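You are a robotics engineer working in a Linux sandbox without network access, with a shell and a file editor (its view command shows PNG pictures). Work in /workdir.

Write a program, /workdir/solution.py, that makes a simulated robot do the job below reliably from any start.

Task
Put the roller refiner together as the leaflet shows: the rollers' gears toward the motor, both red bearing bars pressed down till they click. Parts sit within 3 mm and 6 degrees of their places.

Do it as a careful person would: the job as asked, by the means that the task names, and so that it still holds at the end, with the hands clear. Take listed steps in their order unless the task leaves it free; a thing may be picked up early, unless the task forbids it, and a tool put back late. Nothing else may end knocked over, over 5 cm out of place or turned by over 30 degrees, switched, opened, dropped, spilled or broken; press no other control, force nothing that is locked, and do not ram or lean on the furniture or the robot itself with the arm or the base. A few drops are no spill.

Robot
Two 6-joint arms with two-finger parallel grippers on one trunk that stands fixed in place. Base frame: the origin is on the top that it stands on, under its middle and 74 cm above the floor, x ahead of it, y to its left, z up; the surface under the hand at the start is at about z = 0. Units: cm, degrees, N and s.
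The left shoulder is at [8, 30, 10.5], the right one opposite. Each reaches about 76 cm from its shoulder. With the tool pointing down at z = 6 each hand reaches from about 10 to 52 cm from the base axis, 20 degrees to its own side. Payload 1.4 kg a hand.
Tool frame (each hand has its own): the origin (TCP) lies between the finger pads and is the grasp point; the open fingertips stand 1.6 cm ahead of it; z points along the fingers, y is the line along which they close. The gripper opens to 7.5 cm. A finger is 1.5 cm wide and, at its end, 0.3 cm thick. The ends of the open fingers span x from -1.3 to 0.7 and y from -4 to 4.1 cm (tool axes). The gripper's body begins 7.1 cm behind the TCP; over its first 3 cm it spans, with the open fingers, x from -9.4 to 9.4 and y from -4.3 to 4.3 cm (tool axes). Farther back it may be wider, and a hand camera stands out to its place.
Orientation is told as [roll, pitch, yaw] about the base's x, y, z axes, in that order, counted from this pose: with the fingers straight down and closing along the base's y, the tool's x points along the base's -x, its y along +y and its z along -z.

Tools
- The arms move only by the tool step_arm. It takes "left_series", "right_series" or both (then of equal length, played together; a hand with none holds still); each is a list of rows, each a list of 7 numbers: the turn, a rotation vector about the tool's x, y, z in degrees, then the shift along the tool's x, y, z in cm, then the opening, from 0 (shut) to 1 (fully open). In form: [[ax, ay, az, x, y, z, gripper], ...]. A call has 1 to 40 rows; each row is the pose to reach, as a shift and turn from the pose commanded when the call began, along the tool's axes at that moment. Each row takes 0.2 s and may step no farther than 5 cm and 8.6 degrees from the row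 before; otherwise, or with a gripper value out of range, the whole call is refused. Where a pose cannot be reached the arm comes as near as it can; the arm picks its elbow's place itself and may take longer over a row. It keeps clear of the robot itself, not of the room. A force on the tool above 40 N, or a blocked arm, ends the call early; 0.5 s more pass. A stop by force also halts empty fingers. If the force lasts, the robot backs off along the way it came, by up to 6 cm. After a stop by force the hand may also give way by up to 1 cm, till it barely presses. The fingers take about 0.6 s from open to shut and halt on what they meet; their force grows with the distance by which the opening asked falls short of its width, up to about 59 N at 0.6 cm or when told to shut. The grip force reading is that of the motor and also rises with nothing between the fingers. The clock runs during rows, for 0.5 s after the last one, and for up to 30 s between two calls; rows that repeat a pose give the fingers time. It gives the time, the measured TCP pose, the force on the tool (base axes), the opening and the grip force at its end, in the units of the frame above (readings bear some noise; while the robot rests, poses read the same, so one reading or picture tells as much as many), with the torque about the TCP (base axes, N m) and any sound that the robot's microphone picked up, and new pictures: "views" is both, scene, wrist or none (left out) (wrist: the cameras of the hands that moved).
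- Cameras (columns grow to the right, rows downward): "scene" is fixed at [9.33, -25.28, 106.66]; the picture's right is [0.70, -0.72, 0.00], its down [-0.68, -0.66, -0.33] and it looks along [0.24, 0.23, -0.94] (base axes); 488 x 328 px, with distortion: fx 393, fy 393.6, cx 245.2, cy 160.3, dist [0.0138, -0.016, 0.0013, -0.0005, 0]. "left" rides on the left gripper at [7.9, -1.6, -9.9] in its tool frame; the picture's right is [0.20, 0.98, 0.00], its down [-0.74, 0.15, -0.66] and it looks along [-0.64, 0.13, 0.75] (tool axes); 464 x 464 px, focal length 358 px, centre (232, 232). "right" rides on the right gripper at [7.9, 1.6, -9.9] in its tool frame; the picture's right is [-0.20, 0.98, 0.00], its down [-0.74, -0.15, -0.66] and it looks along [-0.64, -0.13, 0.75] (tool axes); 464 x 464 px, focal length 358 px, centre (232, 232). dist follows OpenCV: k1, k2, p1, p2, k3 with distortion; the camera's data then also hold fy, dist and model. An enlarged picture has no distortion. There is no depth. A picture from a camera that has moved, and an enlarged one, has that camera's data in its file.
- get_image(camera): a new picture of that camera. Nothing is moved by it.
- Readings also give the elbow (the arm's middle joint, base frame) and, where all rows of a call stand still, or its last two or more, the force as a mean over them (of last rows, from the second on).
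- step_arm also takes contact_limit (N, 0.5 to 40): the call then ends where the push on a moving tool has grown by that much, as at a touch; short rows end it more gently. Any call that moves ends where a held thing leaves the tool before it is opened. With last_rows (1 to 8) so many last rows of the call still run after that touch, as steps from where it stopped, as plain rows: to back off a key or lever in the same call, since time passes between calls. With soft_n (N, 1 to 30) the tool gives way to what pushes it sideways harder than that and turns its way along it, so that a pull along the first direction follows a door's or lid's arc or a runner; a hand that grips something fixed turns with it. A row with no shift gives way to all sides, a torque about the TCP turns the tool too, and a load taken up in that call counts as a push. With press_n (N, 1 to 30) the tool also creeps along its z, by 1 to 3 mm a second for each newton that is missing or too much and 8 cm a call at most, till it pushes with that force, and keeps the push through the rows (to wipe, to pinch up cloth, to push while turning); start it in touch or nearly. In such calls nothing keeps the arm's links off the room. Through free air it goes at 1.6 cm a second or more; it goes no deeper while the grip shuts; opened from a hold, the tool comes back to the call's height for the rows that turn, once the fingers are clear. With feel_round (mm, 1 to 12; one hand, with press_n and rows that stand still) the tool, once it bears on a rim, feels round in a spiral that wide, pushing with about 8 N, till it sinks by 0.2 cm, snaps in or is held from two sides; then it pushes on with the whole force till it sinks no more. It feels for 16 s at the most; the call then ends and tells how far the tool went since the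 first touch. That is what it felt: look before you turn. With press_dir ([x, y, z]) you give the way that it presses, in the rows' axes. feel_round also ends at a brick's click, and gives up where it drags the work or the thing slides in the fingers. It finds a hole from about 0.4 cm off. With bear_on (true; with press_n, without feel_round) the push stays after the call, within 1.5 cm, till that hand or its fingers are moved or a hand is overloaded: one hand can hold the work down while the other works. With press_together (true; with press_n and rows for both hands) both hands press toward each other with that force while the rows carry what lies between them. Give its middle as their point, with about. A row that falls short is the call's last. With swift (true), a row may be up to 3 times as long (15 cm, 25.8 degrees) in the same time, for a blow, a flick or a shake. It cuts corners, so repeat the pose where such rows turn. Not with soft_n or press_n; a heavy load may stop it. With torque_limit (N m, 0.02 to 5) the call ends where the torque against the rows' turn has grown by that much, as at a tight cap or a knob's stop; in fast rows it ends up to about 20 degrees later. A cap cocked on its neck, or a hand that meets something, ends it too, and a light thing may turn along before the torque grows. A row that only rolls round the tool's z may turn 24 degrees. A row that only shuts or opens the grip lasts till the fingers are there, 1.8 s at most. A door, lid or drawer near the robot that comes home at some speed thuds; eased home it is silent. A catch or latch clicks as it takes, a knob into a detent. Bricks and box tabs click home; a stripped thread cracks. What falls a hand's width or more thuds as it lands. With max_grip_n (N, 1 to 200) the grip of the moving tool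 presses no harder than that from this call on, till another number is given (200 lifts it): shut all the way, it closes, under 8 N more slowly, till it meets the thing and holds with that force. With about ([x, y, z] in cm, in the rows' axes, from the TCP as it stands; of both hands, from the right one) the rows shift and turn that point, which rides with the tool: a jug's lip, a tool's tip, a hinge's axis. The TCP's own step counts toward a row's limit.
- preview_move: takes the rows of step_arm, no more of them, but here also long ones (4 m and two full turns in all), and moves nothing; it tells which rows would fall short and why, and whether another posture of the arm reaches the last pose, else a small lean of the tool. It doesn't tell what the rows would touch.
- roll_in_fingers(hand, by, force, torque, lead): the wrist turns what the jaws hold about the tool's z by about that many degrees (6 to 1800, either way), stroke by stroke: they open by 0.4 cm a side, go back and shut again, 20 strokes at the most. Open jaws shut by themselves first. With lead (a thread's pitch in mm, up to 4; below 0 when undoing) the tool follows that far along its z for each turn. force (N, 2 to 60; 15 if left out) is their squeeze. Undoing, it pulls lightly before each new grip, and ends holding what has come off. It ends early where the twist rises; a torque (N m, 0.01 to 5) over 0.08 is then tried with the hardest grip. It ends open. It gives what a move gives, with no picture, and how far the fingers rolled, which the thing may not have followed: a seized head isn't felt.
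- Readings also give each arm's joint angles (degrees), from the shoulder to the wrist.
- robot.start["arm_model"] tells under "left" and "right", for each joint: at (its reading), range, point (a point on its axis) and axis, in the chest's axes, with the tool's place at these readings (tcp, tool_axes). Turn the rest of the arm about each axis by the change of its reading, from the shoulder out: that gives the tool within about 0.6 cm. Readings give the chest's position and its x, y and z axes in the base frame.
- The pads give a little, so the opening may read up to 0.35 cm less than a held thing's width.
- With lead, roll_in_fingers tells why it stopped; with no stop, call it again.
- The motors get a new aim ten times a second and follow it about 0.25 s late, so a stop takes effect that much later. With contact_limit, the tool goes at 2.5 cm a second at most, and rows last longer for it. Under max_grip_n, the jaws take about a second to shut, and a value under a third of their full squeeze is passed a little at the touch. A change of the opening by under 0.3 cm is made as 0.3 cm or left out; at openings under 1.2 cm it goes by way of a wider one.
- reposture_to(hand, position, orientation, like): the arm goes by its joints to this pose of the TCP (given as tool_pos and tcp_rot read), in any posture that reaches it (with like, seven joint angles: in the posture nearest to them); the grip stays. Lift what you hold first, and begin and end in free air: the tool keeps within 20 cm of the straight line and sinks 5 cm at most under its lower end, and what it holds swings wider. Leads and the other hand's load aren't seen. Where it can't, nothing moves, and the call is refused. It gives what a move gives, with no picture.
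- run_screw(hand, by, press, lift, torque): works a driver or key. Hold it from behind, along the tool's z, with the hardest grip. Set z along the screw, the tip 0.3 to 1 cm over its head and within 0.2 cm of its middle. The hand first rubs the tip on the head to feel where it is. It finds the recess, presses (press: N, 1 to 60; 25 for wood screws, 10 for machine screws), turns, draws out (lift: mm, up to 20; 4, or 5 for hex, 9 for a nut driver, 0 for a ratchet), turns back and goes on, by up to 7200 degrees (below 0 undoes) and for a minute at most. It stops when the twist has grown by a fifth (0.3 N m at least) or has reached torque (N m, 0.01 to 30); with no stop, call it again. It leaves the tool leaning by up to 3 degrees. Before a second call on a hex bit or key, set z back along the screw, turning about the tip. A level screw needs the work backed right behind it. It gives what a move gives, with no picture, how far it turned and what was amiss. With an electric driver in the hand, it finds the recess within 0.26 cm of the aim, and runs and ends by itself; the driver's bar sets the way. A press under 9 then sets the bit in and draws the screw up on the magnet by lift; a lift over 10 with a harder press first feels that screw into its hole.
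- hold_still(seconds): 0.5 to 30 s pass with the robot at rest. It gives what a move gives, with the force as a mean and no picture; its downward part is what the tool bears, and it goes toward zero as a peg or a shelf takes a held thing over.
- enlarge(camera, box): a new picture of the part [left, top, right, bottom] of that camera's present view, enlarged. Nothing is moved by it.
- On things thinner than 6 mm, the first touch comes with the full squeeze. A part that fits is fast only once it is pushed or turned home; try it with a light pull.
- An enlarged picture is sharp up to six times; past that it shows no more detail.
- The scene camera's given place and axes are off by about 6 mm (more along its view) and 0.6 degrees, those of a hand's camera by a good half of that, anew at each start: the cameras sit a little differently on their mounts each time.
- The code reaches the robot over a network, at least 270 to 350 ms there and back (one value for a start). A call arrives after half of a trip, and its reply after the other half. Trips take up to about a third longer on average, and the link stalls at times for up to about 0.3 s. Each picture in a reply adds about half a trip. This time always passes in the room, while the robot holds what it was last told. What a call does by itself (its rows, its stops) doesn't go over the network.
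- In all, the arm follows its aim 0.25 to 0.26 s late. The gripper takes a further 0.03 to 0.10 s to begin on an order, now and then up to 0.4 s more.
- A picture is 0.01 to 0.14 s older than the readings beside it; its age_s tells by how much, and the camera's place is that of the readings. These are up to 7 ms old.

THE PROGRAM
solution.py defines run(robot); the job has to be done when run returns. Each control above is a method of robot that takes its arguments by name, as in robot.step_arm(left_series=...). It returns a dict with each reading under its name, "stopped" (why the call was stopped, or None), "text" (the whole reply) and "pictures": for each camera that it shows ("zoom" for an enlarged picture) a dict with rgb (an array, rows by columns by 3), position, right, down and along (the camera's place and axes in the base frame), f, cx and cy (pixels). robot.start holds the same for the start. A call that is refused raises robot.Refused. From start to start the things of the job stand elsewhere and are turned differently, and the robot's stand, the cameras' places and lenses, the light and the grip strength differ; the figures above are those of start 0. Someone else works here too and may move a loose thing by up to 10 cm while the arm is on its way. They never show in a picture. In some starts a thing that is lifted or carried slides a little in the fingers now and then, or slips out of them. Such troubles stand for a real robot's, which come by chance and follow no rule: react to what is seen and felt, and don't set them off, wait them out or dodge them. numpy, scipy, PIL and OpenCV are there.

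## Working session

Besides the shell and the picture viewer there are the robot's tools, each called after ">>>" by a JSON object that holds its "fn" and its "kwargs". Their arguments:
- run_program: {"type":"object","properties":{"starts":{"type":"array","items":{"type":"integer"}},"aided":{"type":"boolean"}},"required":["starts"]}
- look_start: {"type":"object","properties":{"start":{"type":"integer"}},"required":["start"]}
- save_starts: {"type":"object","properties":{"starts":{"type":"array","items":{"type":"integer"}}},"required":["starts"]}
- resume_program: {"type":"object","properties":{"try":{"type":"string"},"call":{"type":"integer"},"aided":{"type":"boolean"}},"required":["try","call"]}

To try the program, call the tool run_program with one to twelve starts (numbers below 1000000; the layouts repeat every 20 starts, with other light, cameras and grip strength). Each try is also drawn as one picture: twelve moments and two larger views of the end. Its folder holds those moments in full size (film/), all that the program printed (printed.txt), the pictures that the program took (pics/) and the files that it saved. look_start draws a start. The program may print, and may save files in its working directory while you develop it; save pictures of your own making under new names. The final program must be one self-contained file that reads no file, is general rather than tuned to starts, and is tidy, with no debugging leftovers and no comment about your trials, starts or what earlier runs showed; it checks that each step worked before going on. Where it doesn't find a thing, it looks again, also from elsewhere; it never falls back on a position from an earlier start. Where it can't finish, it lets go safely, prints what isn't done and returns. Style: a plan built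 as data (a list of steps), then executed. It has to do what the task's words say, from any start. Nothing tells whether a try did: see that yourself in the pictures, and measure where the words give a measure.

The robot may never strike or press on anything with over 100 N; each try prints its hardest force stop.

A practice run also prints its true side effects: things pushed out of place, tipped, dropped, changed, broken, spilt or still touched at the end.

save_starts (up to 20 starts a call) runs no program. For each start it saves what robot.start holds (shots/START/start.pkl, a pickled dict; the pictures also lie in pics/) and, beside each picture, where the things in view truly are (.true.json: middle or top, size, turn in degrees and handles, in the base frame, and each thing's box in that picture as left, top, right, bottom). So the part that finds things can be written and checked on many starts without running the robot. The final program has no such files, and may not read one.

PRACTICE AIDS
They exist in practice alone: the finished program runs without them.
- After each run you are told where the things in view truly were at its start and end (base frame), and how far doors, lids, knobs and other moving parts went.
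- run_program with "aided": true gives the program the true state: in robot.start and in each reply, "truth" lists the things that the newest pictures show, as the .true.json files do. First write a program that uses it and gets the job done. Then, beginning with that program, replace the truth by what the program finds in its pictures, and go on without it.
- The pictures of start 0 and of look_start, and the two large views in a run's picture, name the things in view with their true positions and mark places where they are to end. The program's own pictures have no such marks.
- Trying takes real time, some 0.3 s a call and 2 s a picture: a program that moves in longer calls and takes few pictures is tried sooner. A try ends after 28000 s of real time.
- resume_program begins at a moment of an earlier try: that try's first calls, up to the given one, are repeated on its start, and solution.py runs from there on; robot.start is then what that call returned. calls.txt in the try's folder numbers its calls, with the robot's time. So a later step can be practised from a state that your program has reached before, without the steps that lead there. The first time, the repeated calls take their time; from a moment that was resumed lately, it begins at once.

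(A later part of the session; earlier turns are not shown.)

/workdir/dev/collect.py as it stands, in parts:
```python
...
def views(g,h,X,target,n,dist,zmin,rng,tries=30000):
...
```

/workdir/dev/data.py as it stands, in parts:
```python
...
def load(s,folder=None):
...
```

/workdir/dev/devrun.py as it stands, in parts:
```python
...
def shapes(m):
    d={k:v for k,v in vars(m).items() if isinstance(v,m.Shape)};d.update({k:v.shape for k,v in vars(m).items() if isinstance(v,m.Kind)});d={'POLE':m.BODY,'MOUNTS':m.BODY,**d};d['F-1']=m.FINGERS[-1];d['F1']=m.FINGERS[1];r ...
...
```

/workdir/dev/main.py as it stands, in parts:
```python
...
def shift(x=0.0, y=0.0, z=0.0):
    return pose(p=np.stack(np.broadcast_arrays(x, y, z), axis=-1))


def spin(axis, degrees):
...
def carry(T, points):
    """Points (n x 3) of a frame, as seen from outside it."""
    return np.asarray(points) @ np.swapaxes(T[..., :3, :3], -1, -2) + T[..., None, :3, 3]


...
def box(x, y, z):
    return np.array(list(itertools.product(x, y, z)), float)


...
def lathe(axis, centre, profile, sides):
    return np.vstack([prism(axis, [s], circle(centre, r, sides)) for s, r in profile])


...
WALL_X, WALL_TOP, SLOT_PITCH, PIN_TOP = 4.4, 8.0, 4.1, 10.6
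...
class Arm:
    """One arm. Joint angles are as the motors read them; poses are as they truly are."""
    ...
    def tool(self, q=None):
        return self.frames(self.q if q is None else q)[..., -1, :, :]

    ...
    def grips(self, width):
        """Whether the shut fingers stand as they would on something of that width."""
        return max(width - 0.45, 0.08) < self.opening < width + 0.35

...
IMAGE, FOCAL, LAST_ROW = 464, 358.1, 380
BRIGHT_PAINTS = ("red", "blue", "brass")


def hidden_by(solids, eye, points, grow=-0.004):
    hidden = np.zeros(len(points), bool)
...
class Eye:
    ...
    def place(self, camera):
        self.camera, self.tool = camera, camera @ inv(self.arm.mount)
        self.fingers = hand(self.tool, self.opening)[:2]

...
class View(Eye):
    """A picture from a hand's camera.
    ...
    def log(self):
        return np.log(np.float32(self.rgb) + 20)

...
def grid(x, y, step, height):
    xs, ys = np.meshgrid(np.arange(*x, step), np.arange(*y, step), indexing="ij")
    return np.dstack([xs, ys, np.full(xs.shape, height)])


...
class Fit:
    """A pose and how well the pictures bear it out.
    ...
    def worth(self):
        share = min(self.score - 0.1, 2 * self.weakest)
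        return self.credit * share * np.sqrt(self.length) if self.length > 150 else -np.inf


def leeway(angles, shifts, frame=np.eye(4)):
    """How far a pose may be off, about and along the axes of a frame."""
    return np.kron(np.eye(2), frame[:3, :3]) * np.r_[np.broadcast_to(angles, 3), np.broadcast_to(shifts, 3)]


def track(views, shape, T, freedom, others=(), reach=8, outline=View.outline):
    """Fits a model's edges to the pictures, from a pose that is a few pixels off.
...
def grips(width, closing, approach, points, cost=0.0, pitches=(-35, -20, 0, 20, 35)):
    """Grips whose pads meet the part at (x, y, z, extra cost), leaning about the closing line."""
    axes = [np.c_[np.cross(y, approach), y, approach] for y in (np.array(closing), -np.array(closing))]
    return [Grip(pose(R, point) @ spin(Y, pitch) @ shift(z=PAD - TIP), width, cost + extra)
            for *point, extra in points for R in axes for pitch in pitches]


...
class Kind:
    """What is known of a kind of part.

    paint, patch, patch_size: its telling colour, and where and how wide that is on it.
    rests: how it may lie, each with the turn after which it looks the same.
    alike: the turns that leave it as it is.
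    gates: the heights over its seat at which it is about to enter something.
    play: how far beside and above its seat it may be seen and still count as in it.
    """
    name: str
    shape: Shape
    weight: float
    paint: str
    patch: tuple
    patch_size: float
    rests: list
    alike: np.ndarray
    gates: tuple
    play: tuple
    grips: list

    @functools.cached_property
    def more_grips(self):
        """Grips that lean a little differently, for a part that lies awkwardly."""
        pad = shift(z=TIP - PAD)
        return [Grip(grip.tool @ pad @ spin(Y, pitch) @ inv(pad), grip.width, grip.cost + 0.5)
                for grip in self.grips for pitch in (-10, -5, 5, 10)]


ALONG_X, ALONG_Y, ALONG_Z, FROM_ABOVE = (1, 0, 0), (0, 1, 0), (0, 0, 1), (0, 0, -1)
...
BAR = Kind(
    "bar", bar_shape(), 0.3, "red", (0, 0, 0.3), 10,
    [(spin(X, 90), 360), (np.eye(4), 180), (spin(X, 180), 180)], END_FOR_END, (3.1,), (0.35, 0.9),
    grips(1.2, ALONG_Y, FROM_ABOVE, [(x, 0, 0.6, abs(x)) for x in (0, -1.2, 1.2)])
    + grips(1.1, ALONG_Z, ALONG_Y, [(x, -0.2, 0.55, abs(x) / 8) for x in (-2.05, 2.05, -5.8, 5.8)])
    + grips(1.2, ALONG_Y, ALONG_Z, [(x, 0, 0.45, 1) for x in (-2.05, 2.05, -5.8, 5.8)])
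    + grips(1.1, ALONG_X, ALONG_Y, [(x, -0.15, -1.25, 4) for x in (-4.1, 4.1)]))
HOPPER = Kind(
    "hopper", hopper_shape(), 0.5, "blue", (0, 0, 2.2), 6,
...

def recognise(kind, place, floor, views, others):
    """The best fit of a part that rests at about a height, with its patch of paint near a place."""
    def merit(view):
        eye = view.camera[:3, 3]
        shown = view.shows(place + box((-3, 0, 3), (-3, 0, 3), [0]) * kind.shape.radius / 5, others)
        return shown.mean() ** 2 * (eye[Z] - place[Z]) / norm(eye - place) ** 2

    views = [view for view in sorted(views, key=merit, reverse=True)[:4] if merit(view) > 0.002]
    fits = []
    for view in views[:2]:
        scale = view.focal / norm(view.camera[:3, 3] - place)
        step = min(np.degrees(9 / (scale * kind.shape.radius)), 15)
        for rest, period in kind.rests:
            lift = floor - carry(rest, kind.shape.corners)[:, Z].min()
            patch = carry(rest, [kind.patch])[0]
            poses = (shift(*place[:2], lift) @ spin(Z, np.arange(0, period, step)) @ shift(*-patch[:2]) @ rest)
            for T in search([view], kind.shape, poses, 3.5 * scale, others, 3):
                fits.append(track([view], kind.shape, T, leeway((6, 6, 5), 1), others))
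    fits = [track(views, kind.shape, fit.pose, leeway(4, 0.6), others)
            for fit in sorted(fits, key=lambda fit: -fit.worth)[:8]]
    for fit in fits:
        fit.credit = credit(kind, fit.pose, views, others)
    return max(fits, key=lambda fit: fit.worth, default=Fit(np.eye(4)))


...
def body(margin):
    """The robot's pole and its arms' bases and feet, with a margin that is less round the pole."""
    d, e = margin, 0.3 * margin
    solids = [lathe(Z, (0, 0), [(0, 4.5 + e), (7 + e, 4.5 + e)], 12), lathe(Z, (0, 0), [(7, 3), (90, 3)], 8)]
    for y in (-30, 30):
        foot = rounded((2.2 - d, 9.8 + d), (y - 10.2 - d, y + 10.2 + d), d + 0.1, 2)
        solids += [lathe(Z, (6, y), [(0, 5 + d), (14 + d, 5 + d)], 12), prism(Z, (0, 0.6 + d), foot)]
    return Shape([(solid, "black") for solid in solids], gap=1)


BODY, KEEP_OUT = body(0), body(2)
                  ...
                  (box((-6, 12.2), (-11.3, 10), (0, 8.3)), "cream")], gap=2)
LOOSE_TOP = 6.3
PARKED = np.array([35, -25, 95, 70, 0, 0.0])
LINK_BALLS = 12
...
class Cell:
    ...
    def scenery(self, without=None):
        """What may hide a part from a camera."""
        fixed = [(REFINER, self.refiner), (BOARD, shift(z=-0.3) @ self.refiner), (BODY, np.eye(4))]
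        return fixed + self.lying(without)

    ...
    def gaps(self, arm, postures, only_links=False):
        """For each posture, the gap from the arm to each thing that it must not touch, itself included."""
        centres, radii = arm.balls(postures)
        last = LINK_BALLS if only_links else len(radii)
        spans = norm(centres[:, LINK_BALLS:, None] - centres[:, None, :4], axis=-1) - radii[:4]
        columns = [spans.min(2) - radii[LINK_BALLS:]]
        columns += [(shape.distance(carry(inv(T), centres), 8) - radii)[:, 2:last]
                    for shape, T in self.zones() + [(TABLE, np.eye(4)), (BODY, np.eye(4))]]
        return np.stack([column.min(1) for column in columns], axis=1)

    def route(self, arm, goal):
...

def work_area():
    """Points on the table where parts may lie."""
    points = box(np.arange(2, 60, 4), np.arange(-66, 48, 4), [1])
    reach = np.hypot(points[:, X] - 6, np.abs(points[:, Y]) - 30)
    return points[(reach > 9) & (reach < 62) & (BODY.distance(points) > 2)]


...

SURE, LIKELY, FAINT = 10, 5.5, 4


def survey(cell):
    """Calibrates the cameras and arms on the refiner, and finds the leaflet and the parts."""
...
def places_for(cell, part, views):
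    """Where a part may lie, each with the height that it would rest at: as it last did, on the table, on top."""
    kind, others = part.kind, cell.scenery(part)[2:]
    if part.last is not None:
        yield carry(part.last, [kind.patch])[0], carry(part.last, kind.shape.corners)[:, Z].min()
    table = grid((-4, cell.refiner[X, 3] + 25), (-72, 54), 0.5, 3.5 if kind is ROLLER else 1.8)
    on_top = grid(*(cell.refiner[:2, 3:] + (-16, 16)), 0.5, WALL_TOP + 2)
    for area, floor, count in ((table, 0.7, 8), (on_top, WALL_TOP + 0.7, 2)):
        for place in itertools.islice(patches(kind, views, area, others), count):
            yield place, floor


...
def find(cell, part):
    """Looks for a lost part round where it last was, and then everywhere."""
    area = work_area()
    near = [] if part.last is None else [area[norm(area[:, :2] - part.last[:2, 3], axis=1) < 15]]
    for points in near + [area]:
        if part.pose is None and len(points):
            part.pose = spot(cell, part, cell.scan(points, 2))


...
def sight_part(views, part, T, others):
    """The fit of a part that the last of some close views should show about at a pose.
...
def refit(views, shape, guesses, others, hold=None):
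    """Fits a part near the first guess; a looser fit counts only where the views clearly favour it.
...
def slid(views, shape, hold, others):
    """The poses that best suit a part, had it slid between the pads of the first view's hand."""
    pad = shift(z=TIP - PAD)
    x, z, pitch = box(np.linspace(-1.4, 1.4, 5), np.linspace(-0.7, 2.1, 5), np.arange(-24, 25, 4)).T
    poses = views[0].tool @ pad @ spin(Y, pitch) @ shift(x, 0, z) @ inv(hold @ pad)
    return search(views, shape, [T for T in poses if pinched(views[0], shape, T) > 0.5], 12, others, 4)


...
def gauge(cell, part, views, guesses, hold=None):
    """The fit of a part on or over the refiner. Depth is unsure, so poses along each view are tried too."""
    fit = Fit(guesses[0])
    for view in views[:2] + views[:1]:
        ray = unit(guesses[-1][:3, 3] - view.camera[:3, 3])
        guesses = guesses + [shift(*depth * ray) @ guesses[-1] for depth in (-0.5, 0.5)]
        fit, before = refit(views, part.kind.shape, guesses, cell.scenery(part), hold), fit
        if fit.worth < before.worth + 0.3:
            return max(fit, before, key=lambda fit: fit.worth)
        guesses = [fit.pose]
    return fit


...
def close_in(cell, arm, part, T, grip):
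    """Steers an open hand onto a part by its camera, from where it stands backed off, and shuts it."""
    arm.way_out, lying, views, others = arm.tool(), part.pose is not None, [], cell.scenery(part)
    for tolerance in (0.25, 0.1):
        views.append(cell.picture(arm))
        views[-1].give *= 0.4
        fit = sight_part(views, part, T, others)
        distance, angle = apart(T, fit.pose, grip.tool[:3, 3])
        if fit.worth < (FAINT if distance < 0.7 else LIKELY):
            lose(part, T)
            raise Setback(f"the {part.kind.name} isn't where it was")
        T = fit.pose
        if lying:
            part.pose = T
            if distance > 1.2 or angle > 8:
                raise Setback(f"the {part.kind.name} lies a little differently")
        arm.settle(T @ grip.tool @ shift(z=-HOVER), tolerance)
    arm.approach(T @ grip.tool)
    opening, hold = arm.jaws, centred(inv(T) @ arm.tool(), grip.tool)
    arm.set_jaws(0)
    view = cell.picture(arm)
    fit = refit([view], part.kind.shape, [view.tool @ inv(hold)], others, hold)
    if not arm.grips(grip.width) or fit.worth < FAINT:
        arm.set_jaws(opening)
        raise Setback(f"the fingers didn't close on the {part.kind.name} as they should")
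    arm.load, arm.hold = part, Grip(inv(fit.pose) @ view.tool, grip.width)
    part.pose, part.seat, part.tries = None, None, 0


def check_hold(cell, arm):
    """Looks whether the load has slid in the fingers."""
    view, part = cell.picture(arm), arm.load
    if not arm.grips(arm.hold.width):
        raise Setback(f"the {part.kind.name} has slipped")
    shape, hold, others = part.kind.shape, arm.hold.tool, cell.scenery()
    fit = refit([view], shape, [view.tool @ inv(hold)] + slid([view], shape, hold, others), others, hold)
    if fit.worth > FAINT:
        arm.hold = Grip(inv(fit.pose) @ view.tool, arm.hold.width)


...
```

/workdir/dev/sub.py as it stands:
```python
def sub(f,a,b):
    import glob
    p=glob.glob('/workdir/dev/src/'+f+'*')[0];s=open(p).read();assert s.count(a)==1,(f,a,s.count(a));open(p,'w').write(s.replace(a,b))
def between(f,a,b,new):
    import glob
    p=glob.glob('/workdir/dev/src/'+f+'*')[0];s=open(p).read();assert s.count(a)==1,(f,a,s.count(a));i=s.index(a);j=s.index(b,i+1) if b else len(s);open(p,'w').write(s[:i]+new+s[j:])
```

```bash
cd /workdir && PYTHONPATH=dev python3 - <<'E'
from sub import *
sub('60','''    """The robot's pole and its arms' bases and feet, with a margin that is less round the pole."""
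    d, e = margin, 0.3 * margin
    solids = [lathe(Z, (0, 0), [(0, 4.5 + e), (7 + e, 4.5 + e)], 12), lathe(Z, (0, 0), [(7, 3), (90, 3)], 8)]
''','''    """The robot's pole and its arms' bases and feet, with a margin that is less round the pole.

    The pole leans back and bears a head; the room behind it counts as taken, as an arm would get caught there.
    """
    d, e = margin, 0.3 * margin
    pole = carry(shift(-1, 0, 13) @ spin(Y, -18), lathe(Z, (0, 0), [(0, 2.7), (55, 2.7)], 8))
    solids = [lathe(Z, (0, 0), [(0, 4.5 + e), (7 + e, 4.5 + e)], 12), lathe(Z, (0, 0), [(7, 3.2), (14, 3.2)], 12),
              np.vstack([pole, box([-45], (-2.7, 2.7), (5, 65))]), box((-45, 10), (-8, 8), (60, 90))]
''')
sub('60','''LOOSE_TOP = 6.3
''','''LOOSE_TOP, REAR = 6.3, -6
''')
sub('60','''        """For each posture, the gap from the arm to each thing that it must not touch, itself included."""
''','''        """For each posture, the gap from the arm to each thing that it must not touch, itself included.

        The tool also keeps ahead of the table's rear, so that nothing can drop behind it.
        """
''')
sub('60','''        return np.stack([column.min(1) for column in columns], axis=1)
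''','''        if not only_links:
            columns.append(self.ahead(arm, postures))
        return np.stack([column.min(1) for column in columns], axis=1)
'''.replace('self.ahead(arm, postures)','arm.tool(postures)[:, X, 3:] - REAR'))
sub('60','''def work_area():
    """Points on the table where parts may lie."""
    points = box(np.arange(2, 60, 4), np.arange(-66, 48, 4), [1])
''','''def work_area(rear=2):
    """Points on the table where parts may lie."""
    points = box(np.arange(rear, 60, 4), np.arange(-66, 48, 4), [1])
''')
sub('65','''    area = work_area()
''','''    area = work_area(rear=-10)
''')
sub('65','grid((-4, cell.refiner','grid((-14, cell.refiner')
E
./py -c "import main"; (timeout 400 ./py tmp/t71.py 1 40 > tmp/o1.txt 2>&1 &) ; sleep 2; timeout 400 ./py tmp/t71.py 2 40 > tmp/o2.txt 2>&1; sleep 15; cat tmp/o1.txt tmp/o2.txt | grep -c cost; cat tmp/o1.txt tmp/o2.txt | grep -v "cost [0-9]\.\|cost 1[0-9]\.\|^14"; timeout 300 ./py tmp/t72.py new 2>&1 | grep -v "Warn\|ret =\|print"
```

```text
80
18 [ 3.1 -7.3  1.8] body 1.7 cost 40.0 4.5s
15 [  6.2 -16.7   1.8] body 2.5 cost inf 5.7s
315 [ 5.  47.   0.5]
315 [ 4.  52.9  0.6]
315 [ 4.  36.2  0.3]
new ok 158 of 158 legs 2.132911392405063 len 42.1273412558766 time 0.17660117149353027 nan
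```

```bash
cd /workdir && ./tr 031_start325 "" 140 | awk '/set a bar on the front/{f=1} /hopper on/{f=0} f' | grep "##\|plan_pick\|spot\| at \|hand_over\|set_jaws\|part BAR" | awk '!(/ at /&&++n%3)' | sed 's/  */ /g; s/ tilt / t/; s/inhand/ih/' | cut -c1-118 | head -64
```

```text
[318] ## Step: set a bar on the front wall
[318] plan_pick 13.0 right g56 open 3.5 part [49.4 -22.86 1.29] 1.6s
[320] fit#147 part BAR s 0.56/0.51 w 11.2 moved [-0.09 -0.55 -0.08] [-0.3 0.1 -0.4]
[323] fit#148 part BAR s 0.58/0.54 w 18.3 moved [-0.09 0.07 0.14] [0.1 0.1 0.1]
[327] set_jaws right 0.00 -> 0.00 0.0s
[329] set_jaws right 3.50 -> 3.50 0.0s
[329] ## setback: the fingers didn't close on the bar as they should
[334] plan_pick 14.4 right g395 open 3.5 part [49.22 -23.34 1.35] 6.3s
[336] fit#150 part BAR s 0.22/0.01 w 0.3 moved [-0.05 -0.05 -0.] [-3.3 -1.3 1.2]
[336] ## setback: the bar isn't where it was
[347] spot bar [46.7 -22.33 1.57] 2.2s
[347] plan_pick 15.4 right g65 open 3.5 part [46.7 -22.33 1.57] 2.3s
[349] fit#152 part BAR s 0.48/0.23 w 10.3 moved [-0.18 -0.27 -0.16] [-2. 0.1 -0.3]
[352] fit#153 part BAR s 0.43/0.30 w 12.6 moved [0.04 0.02 -0.03] [-0.3 -0.2 -0.]
[356] set_jaws right 0.00 -> 1.05 0.0s
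[359] at [11.26 -25.26 7.04] yaw -173.4 up [-0.4 -57.3] true [7.4 -25.6 7.2] yaw 96 t89 ih [-5.26 0.85 4.84]
[363] fit#157 part BAR s 0.28/0.17 w 4.7 moved [-0.05 -0.17 0.1] [-0.8 -0.6 0.7]
[366] fit#158 part BAR s 0.24/0.03 w 2.4 moved [0.03 0.04 -0.02] [-0.2 -0.1 -0.5]
[366] ## setback: the bar isn't where it was
[376] fit#160 part BAR s 0.33/0.22 w 6.1 moved [-0.12 -0.16 0.34] [-1. -0.7 1.3]
[379] fit#161 part BAR s 0.26/0.03 w 2.4 moved [0.06 -0. 0.03] [-0.5 -0.7 0.8]
[379] ## setback: the bar isn't where it was
[387] at [-9.37 -2.52 16.63] yaw -77.8 up [28. -6.4] true [-8.7 -6.2 18.5] yaw 192 t30 ih [-5.33 0.85 4.97]
[389] fit#163 part BAR s 0.31/0.04 w 1.8 moved [-0.07 -0.13 0.02] [-0. -0.1 0.]
[389] ## setback: the bar isn't where it was
[400] set_jaws right 2.50 -> 2.55 0.0s
[401] ## setback: the bar needs a new grip
[405] plan_pick 11.5 left g62 open 3.5 part [16.56 0.28 0.6] 3.0s
[408] fit#165 part BAR s 0.60/0.44 w 12.7 moved [-0.01 -0.18 0.13] [-0.4 -1.3 -0.4]
[411] fit#166 part BAR s 0.57/0.52 w 18.2 moved [0.03 0.07 0.02] [-0.2 0.4 0.1]
[415] set_jaws left 0.00 -> 1.05 0.0s
[418] at [-19.23 -3.16 7.31] yaw -83.6 up [0. -57.3] true [-18.5 -7.4 7.] yaw 187 t90 ih [5.71 -0.88 1.22]
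[422] fit#170 part BAR s 0.28/0.07 w 3.6 moved [-0.32 -0.11 -0.4] [-0.6 1.6 1.4]
[422] ## setback: the bar isn't where it was
[432] fit#172 part BAR s 0.30/0.10 w 5.2 moved [-0.39 -0.06 -0.28] [-0.2 0.8 1.2]
[435] fit#173 part BAR s 0.34/0.10 w 7.4 moved [0.15 0.09 -0.04] [1. 0.1 -0.1]
[439] set_jaws right 0.00 -> 1.09 0.0s
[440] at [-1.8 -10.73 13.95] yaw -162.4 up [9.2 -46.5] true [-5.4 -12. 14.8] yaw 107 t56 ih [0.23 -0. 1.93]
[442] set_jaws left 3.50 -> 3.54 0.0s
[445] hand_over left cost 1.9 3.2s
[451] at [-4.23 -0.01 12.68] yaw -90.6 up [1.5 0.2] true [-4.2 -4.1 12.8] yaw 180 t1
[464] at [-4.48 -0.03 10.88] yaw -89.8 up [-1.7 0.1] true [-4.4 -4.1 10.8] yaw 180 t0
[480] at [-4.18 0.07 10.39] yaw -89.8 up [-0.7 0.7] true [-4.1 -4. 10.4] yaw 180 t1
[493] at [-4.6 0.06 10.89] yaw -89.7 up [-1.5 -0.] true [-4.6 -4. 10.8] yaw 180 t1
[510] at [-4.29 -0.2 10.25] yaw -90.1 up [-1. 0.8] true [-4.3 -4.3 10.2] yaw 180 t1
[511] ## setback: the bar doesn't go in
[533] at [-4.46 0.12 10.64] yaw -89.9 up [-0.2 -0.4] true [-4.4 -4. 10.6] yaw 180 t0
[548] at [-4.3 0.01 10.23] yaw -90.2 up [-0.8 0.6] true [-4.3 -4.1 10.2] yaw 180 t1
[563] at [-4.38 -0. 10.6] yaw -90.1 up [0.1 -0.1] true [-4.4 -4.1 10.6] yaw 180 t0
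[583] at [-4.36 0.19 10.2] yaw -90.0 up [-1.5 0.7] true [-4.3 -3.9 10.1] yaw 180 t2
[595] ## setback: the bar doesn't go in
[607] at [-4.27 0.03 12.71] yaw -90.0 up [-0.2 0.] true [-4.2 -4.1 12.7] yaw 180 t0
[625] at [-4.41 0.06 10.28] yaw -90.1 up [-1.3 0.8] true [-4.4 -4. 10.2] yaw 180 t1
[635] at [-4.42 -0.06 10.72] yaw -89.9 up [-0.1 0.1] true [-4.4 -4.2 10.7] yaw 180 t1
[654] at [-4.62 0.06 10.27] yaw -89.9 up [-1.1 0.8] true [-4.6 -4. 10.2] yaw 180 t1
[667] at [-4.46 0.08 10.68] yaw -90.0 up [-0.4 0.1] true [-4.4 -4. 10.6] yaw 180 t0
[674] ## setback: the bar doesn't go in
[686] at [-4.25 0.1 12.64] yaw -90.0 up [-0.1 0.4] true [-4.2 -4. 12.7] yaw 180 t1
[702] at [-4.32 0.01 10.75] yaw -90.1 up [0.3 0.1] true [-4.3 -4.1 10.8] yaw 180 t1
[715] at [-4.22 0.14 10.27] yaw -89.6 up [-1.6 1.] true [-4.2 -4. 10.2] yaw 180 t1
[731] at [-4.52 0.04 10.54] yaw -90.0 up [-0.1 -0.4] true [-4.5 -4. 10.6] yaw 180 t1
[753] at [-4.38 -0.3 10.25] yaw -90.2 up [-1. 0.6] true [-4.4 -4.4 10.2] yaw 180 t1
[754] ## setback: the bar doesn't go in
[765] set_jaws right 3.60 -> 3.60 0.0s
```

```bash
cd /workdir; cat > tmp/t79.py <<'E'
import sys,pickle,glob,numpy as np,main as m,devrun
SH=devrun.shapes(m)
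class Rb:pass
def views_of(D,rec):
    L=D['log'];rb=Rb();rb.start=L[0][2];out=[]
    for i,name,cam,mount,opening,blinds,_ in rec['views']:
        a=m.Arm(rb,name);a.offset,a.base_error,a.mount=D['cell']['arms'][name=='right'];a.opening=opening
        v=m.View(a,L[i][2]['pictures'][name],[(SH[s],P) for s,P in blinds]);v.place(cam);v.pivot=cam[:3,3];out.append(v)
    return out
if __name__=='__main__':
  stats={}
  for f in sorted(glob.glob('runs/031_start*/log.pkl')):
    D=pickle.load(open(f,'rb'));n=0
    for k,rec in enumerate(D['recs']):
        if rec['shape']!='BAR' or rec['worth']<4:continue
        if rec['tag']=='gauge':
            n+=1
            if n%3:continue
        V=views_of(D,rec);O=[(SH[s],P) for s,P in rec['others']]
        w=[m.track(V,m.BAR.shape,rec['pose']@m.shift(x=d),m.leeway(0.8,0.15),O).worth for d in(0,-4.1,4.1)]
        bad=f[14:17]=='325' and 347<=V[0].index*0+max(x[0] for x in rec['views'])<766 if False else f[14:17]=='325' and 340<=max(x[0] for x in rec['views'])<766
        stats.setdefault((bad,rec['tag']),[]).append(max(w[1:])/max(w[0],1))
  for key,v in sorted(stats.items()):print(key,len(v),np.round(np.percentile(v,[0,10,50,90,97,100]),2))
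E
timeout 550 ./py tmp/t79.py
```

```text
(False, 'gauge') 28 [0.35 0.43 0.58 0.68 0.76 0.85]
(False, 'recognise') 22 [0.01 0.12 0.68 0.73 0.74 0.74]
(False, 'refit') 86 [0.06 0.23 0.91 0.95 0.95 1.  ]
(False, 'sight_part') 75 [0.01 0.24 0.57 0.78 0.83 0.84]
(True, 'gauge') 19 [0.7  1.06 1.26 1.34 1.41 1.48]
(True, 'recognise') 1 [1.73 1.73 1.73 1.73 1.73 1.73]
(True, 'refit') 13 [0.59 0.99 1.45 2.78 2.88 2.93]
(True, 'sight_part') 8 [-0.14  0.35  1.35  1.86  1.87  1.87]
```

```bash
cd /workdir && PYTHONPATH=dev python3 - <<'E'
from sub import *
sub('55','''    play: how far beside and above its seat it may be seen and still count as in it.
''','''    play: how far beside and above its seat it may be seen and still count as in it.
    echoes: the shifts after which much of it looks the same.
''')
sub('55','''    grips: list

''','''    grips: list
    echoes: tuple = ()

''')
sub('55','''    + grips(1.1, ALONG_X, ALONG_Y, [(x, -0.15, -1.25, 4) for x in (-4.1, 4.1)]))
''','''    + grips(1.1, ALONG_X, ALONG_Y, [(x, -0.15, -1.25, 4) for x in (-4.1, 4.1)]),
    echoes=(shift(x=-SLOT_PITCH), shift(x=SLOT_PITCH)))
''')
sub('55','''def recognise(kind, place, floor, views, others):
''','''def best_echo(kind, fit, views, others):
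    """A fit, or else one of its echoes, where the views clearly favour that."""
    if not kind.echoes:
        return fit
    own, *echoes = (track(views, kind.shape, fit.pose @ echo, leeway(0.8, 0.15), others)
                    for echo in (np.eye(4), *kind.echoes))
    best = max(echoes, key=lambda echo: echo.worth)
    return best if best.worth > 1.1 * max(own.worth, fit.worth, FAINT) else fit


def recognise(kind, place, floor, views, others):
''')
sub('55','''    fits = [track(views, kind.shape, fit.pose, leeway(4, 0.6), others)
            for fit in sorted(fits, key=lambda fit: -fit.worth)[:8]]
''','''    fits = [best_echo(kind, track(views, kind.shape, fit.pose, leeway(4, 0.6), others), views, others)
            for fit in sorted(fits, key=lambda fit: -fit.worth)[:8]]
''')
sub('65','''SURE, LIKELY, FAINT = 10, 5.5, 4


''','')
sub('40','''BRIGHT_PAINTS = ("red", "blue", "brass")
''','''BRIGHT_PAINTS = ("red", "blue", "brass")
# Grades of a fit's worth.
SURE, LIKELY, FAINT = 10, 5.5, 4
''')
sub('65','''    fit = Fit(guesses[0])
    for view in views[:2] + views[:1]:
''','''    fit, others = Fit(guesses[0]), cell.scenery(part)
    for view in views[:2] + views[:1]:
''')
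sub('65','''        fit, before = refit(views, part.kind.shape, guesses, cell.scenery(part), hold), fit
        if fit.worth < before.worth + 0.3:
            return max(fit, before, key=lambda fit: fit.worth)
        guesses = [fit.pose]
    return fit
''','''        fit, before = refit(views, part.kind.shape, guesses, others, hold), fit
        if fit.worth < before.worth + 0.3:
            break
        guesses = [fit.pose]
    return best_echo(part.kind, max(fit, before, key=lambda fit: fit.worth), views, others)
''')
sub('80','''        fit = sight_part(views, part, T, others)
''','''        fit = sight_part(views, part, T, others)
        if lying:
            fit = best_echo(part.kind, fit, views, others)
''')
sub('80','''slid([view], shape, hold, others), others, hold)
    if fit.worth > FAINT:
''','''slid([view], shape, hold, others), others, hold)
    fit = best_echo(part.kind, fit, [view], others)
    if fit.worth > FAINT:
''')
E
./py -c "import main"; sed -n '/finding things/,+6p' dev/main.py; cp -r dev/src dev/src_ctx10b
./tr 031_start315 "" 140 | awk '/set the chute/{f=1} f' | grep "##\|plan_pick\|spot\| at \|hand_over" | awk '!(/ at /&&++n%4)' | sed 's/  */ /g; s/ tilt / t/; s/inhand/ih/' | cut -c1-110 | head -30
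```

```text
# ---------------------------------------------------------- finding things

def survey(cell):
    """Calibrates the cameras and arms on the refiner, and finds the leaflet and the parts."""
    cell.refiner = None
    for arm in cell.arms:
        arm.resync(arm.solve(shift(z=2) @ arm.tool()))
[464] ## Step: set the chute on the low pins
[464] plan_pick 3.3 right g102 open 2.6 part [33.41 -34.24 2.35] 2.1s
[483] at [-0.14 -9.42 13.6] yaw -89.9 up [0.6 0.6] true [0. -9.9 13.3] yaw 182 t42
[514] at [0.1 -9.63 5.65] yaw -90.1 up [3.5 -0.6] true [0.2 -10.1 5.5] yaw 181 t43
[525] at [0.03 -9.37 6.96] yaw -90.0 up [1.2 -0.6] true [0.1 -9.9 6.7] yaw 181 t43
[551] at [-0. -9.42 7.06] yaw -89.2 up [-1.4 -0.8] true [0. -9.8 6.8] yaw 181 t44
[572] at [-0.02 -9.6 7.59] yaw -90.3 up [0.2 0.5] true [0. -10. 7.3] yaw 182 t43
[578] ## setback: the chute doesn't go in
[597] at [0. -9.43 9.3] yaw -89.9 up [2.8 -1.2] true [0.1 -9.9 9.2] yaw 180 t43
[613] at [-0.02 -9.44 9.56] yaw -90.1 up [-0.7 -0.] true [0. -9.9 9.5] yaw 181 t46
[630] at [-0.03 -9.32 9.97] yaw -89.8 up [-3.7 1.1] true [0. -9.8 9.6] yaw 181 t47
[646] ## setback: the chute doesn't go in
[658] at [-0.13 -9.34 13.6] yaw -90.0 up [1.7 -0.6] true [-0.1 -9.9 13.3] yaw 182 t44
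[684] at [0.03 -9.5 9.26] yaw -89.8 up [0.2 -0.5] true [0. -9.9 8.9] yaw 181 t44
[710] at [0.14 -9.05 8.27] yaw -89.5 up [-2.8 0.1] true [0. -9.7 7.5] yaw 182 t46
[731] ## setback: the right arm was stopped: out of reach
[739] at [-12.71 10.16 8.87] yaw 3.5 up [2.8 0.3] true [-12.5 10. 8.] yaw -85 t38 ih [2.29 -3.6 0.95]
[743] ## setback: the chute needs a new grip
[747] plan_pick 8.5 left g86 open 2.6 part [12.39 8.79 2.24] 1.4s
[750] ## setback: the chute isn't where it was
[763] spot chute [12.47 8.46 0.79] 3.0s
[763] plan_pick 2.2 right g51 open 2.6 part [12.47 8.46 0.79] 1.3s
[783] at [-0.16 -9.62 13.27] yaw -90.0 up [10. 0.4] true [-0.2 -9.7 13.3] yaw 0 t10
[783] ## setback: the chute has slid in the fingers
[808] at [-0.04 -9.42 7.74] yaw -89.9 up [-0. 0.1] true [0. -9.5 7.7] yaw 0 t0
[824] at [0.02 -9.38 5.23] yaw -90.0 up [0.1 -0.] true [0.1 -9.5 5.3] yaw 0 t0
[824] ## Step: take the hands away
[826] ## The refiner is put together.
```

```bash
cd /workdir && ls && ls dev dev/src
```

```text
big
dev
pics
py
runs
shots
solution.py
start0
tmp
tr
dev:
__pycache__
build.py
collect.py
data.py
devrun.py
events.py
fake.py
fitpar.py
geo.py
kin.py
main.py
main_old.py
models.py
mv.py
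par.json
show.py
slides.py
solution_dev.py
solution_final1.py
src
src_ctx10a
src_ctx10b
src_ctx5
src_ctx6
src_ctx7a
src_ctx8a
src_ctx9a
src_final1
sub.py
wrap.py

dev/src:
10_geometry.py
20_models.py
30_arm.py
40_vision.py
50_calibration.py
55_parts.py
60_cell.py
65_survey.py
70_planner.py
80_skills.py
90_plan.py
```

```bash
cd /workdir && wc -l dev/src/*.py && cat tmp/t79.py
```

```text
   221 dev/src/10_geometry.py
   142 dev/src/20_models.py
   225 dev/src/30_arm.py
   311 dev/src/40_vision.py
    78 dev/src/50_calibration.py
   166 dev/src/55_parts.py
   292 dev/src/60_cell.py
   189 dev/src/65_survey.py
   186 dev/src/70_planner.py
   292 dev/src/80_skills.py
    51 dev/src/90_plan.py
  2153 total
import sys,pickle,glob,numpy as np,main as m,devrun
SH=devrun.shapes(m)
class Rb:pass
def views_of(D,rec):
    L=D['log'];rb=Rb();rb.start=L[0][2];out=[]
    for i,name,cam,mount,opening,blinds,_ in rec['views']:
        a=m.Arm(rb,name);a.offset,a.base_error,a.mount=D['cell']['arms'][name=='right'];a.opening=opening
        v=m.View(a,L[i][2]['pictures'][name],[(SH[s],P) for s,P in blinds]);v.place(cam);v.pivot=cam[:3,3];out.append(v)
    return out
if __name__=='__main__':
  stats={}
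  for f in sorted(glob.glob('runs/031_start*/log.pkl')):
    D=pickle.load(open(f,'rb'));n=0
    for k,rec in enumerate(D['recs']):
        if rec['shape']!='BAR' or rec['worth']<4:continue
        if rec['tag']=='gauge':
            n+=1
            if n%3:continue
        V=views_of(D,rec);O=[(SH[s],P) for s,P in rec['others']]
        w=[m.track(V,m.BAR.shape,rec['pose']@m.shift(x=d),m.leeway(0.8,0.15),O).worth for d in(0,-4.1,4.1)]
        bad=f[14:17]=='325' and 347<=V[0].index*0+max(x[0] for x in rec['views'])<766 if False else f[14:17]=='325' and 340<=max(x[0] for x in rec['views'])<766
        stats.setdefault((bad,rec['tag']),[]).append(max(w[1:])/max(w[0],1))
  for key,v in sorted(stats.items()):print(key,len(v),np.round(np.percentile(v,[0,10,50,90,97,100]),2))
```

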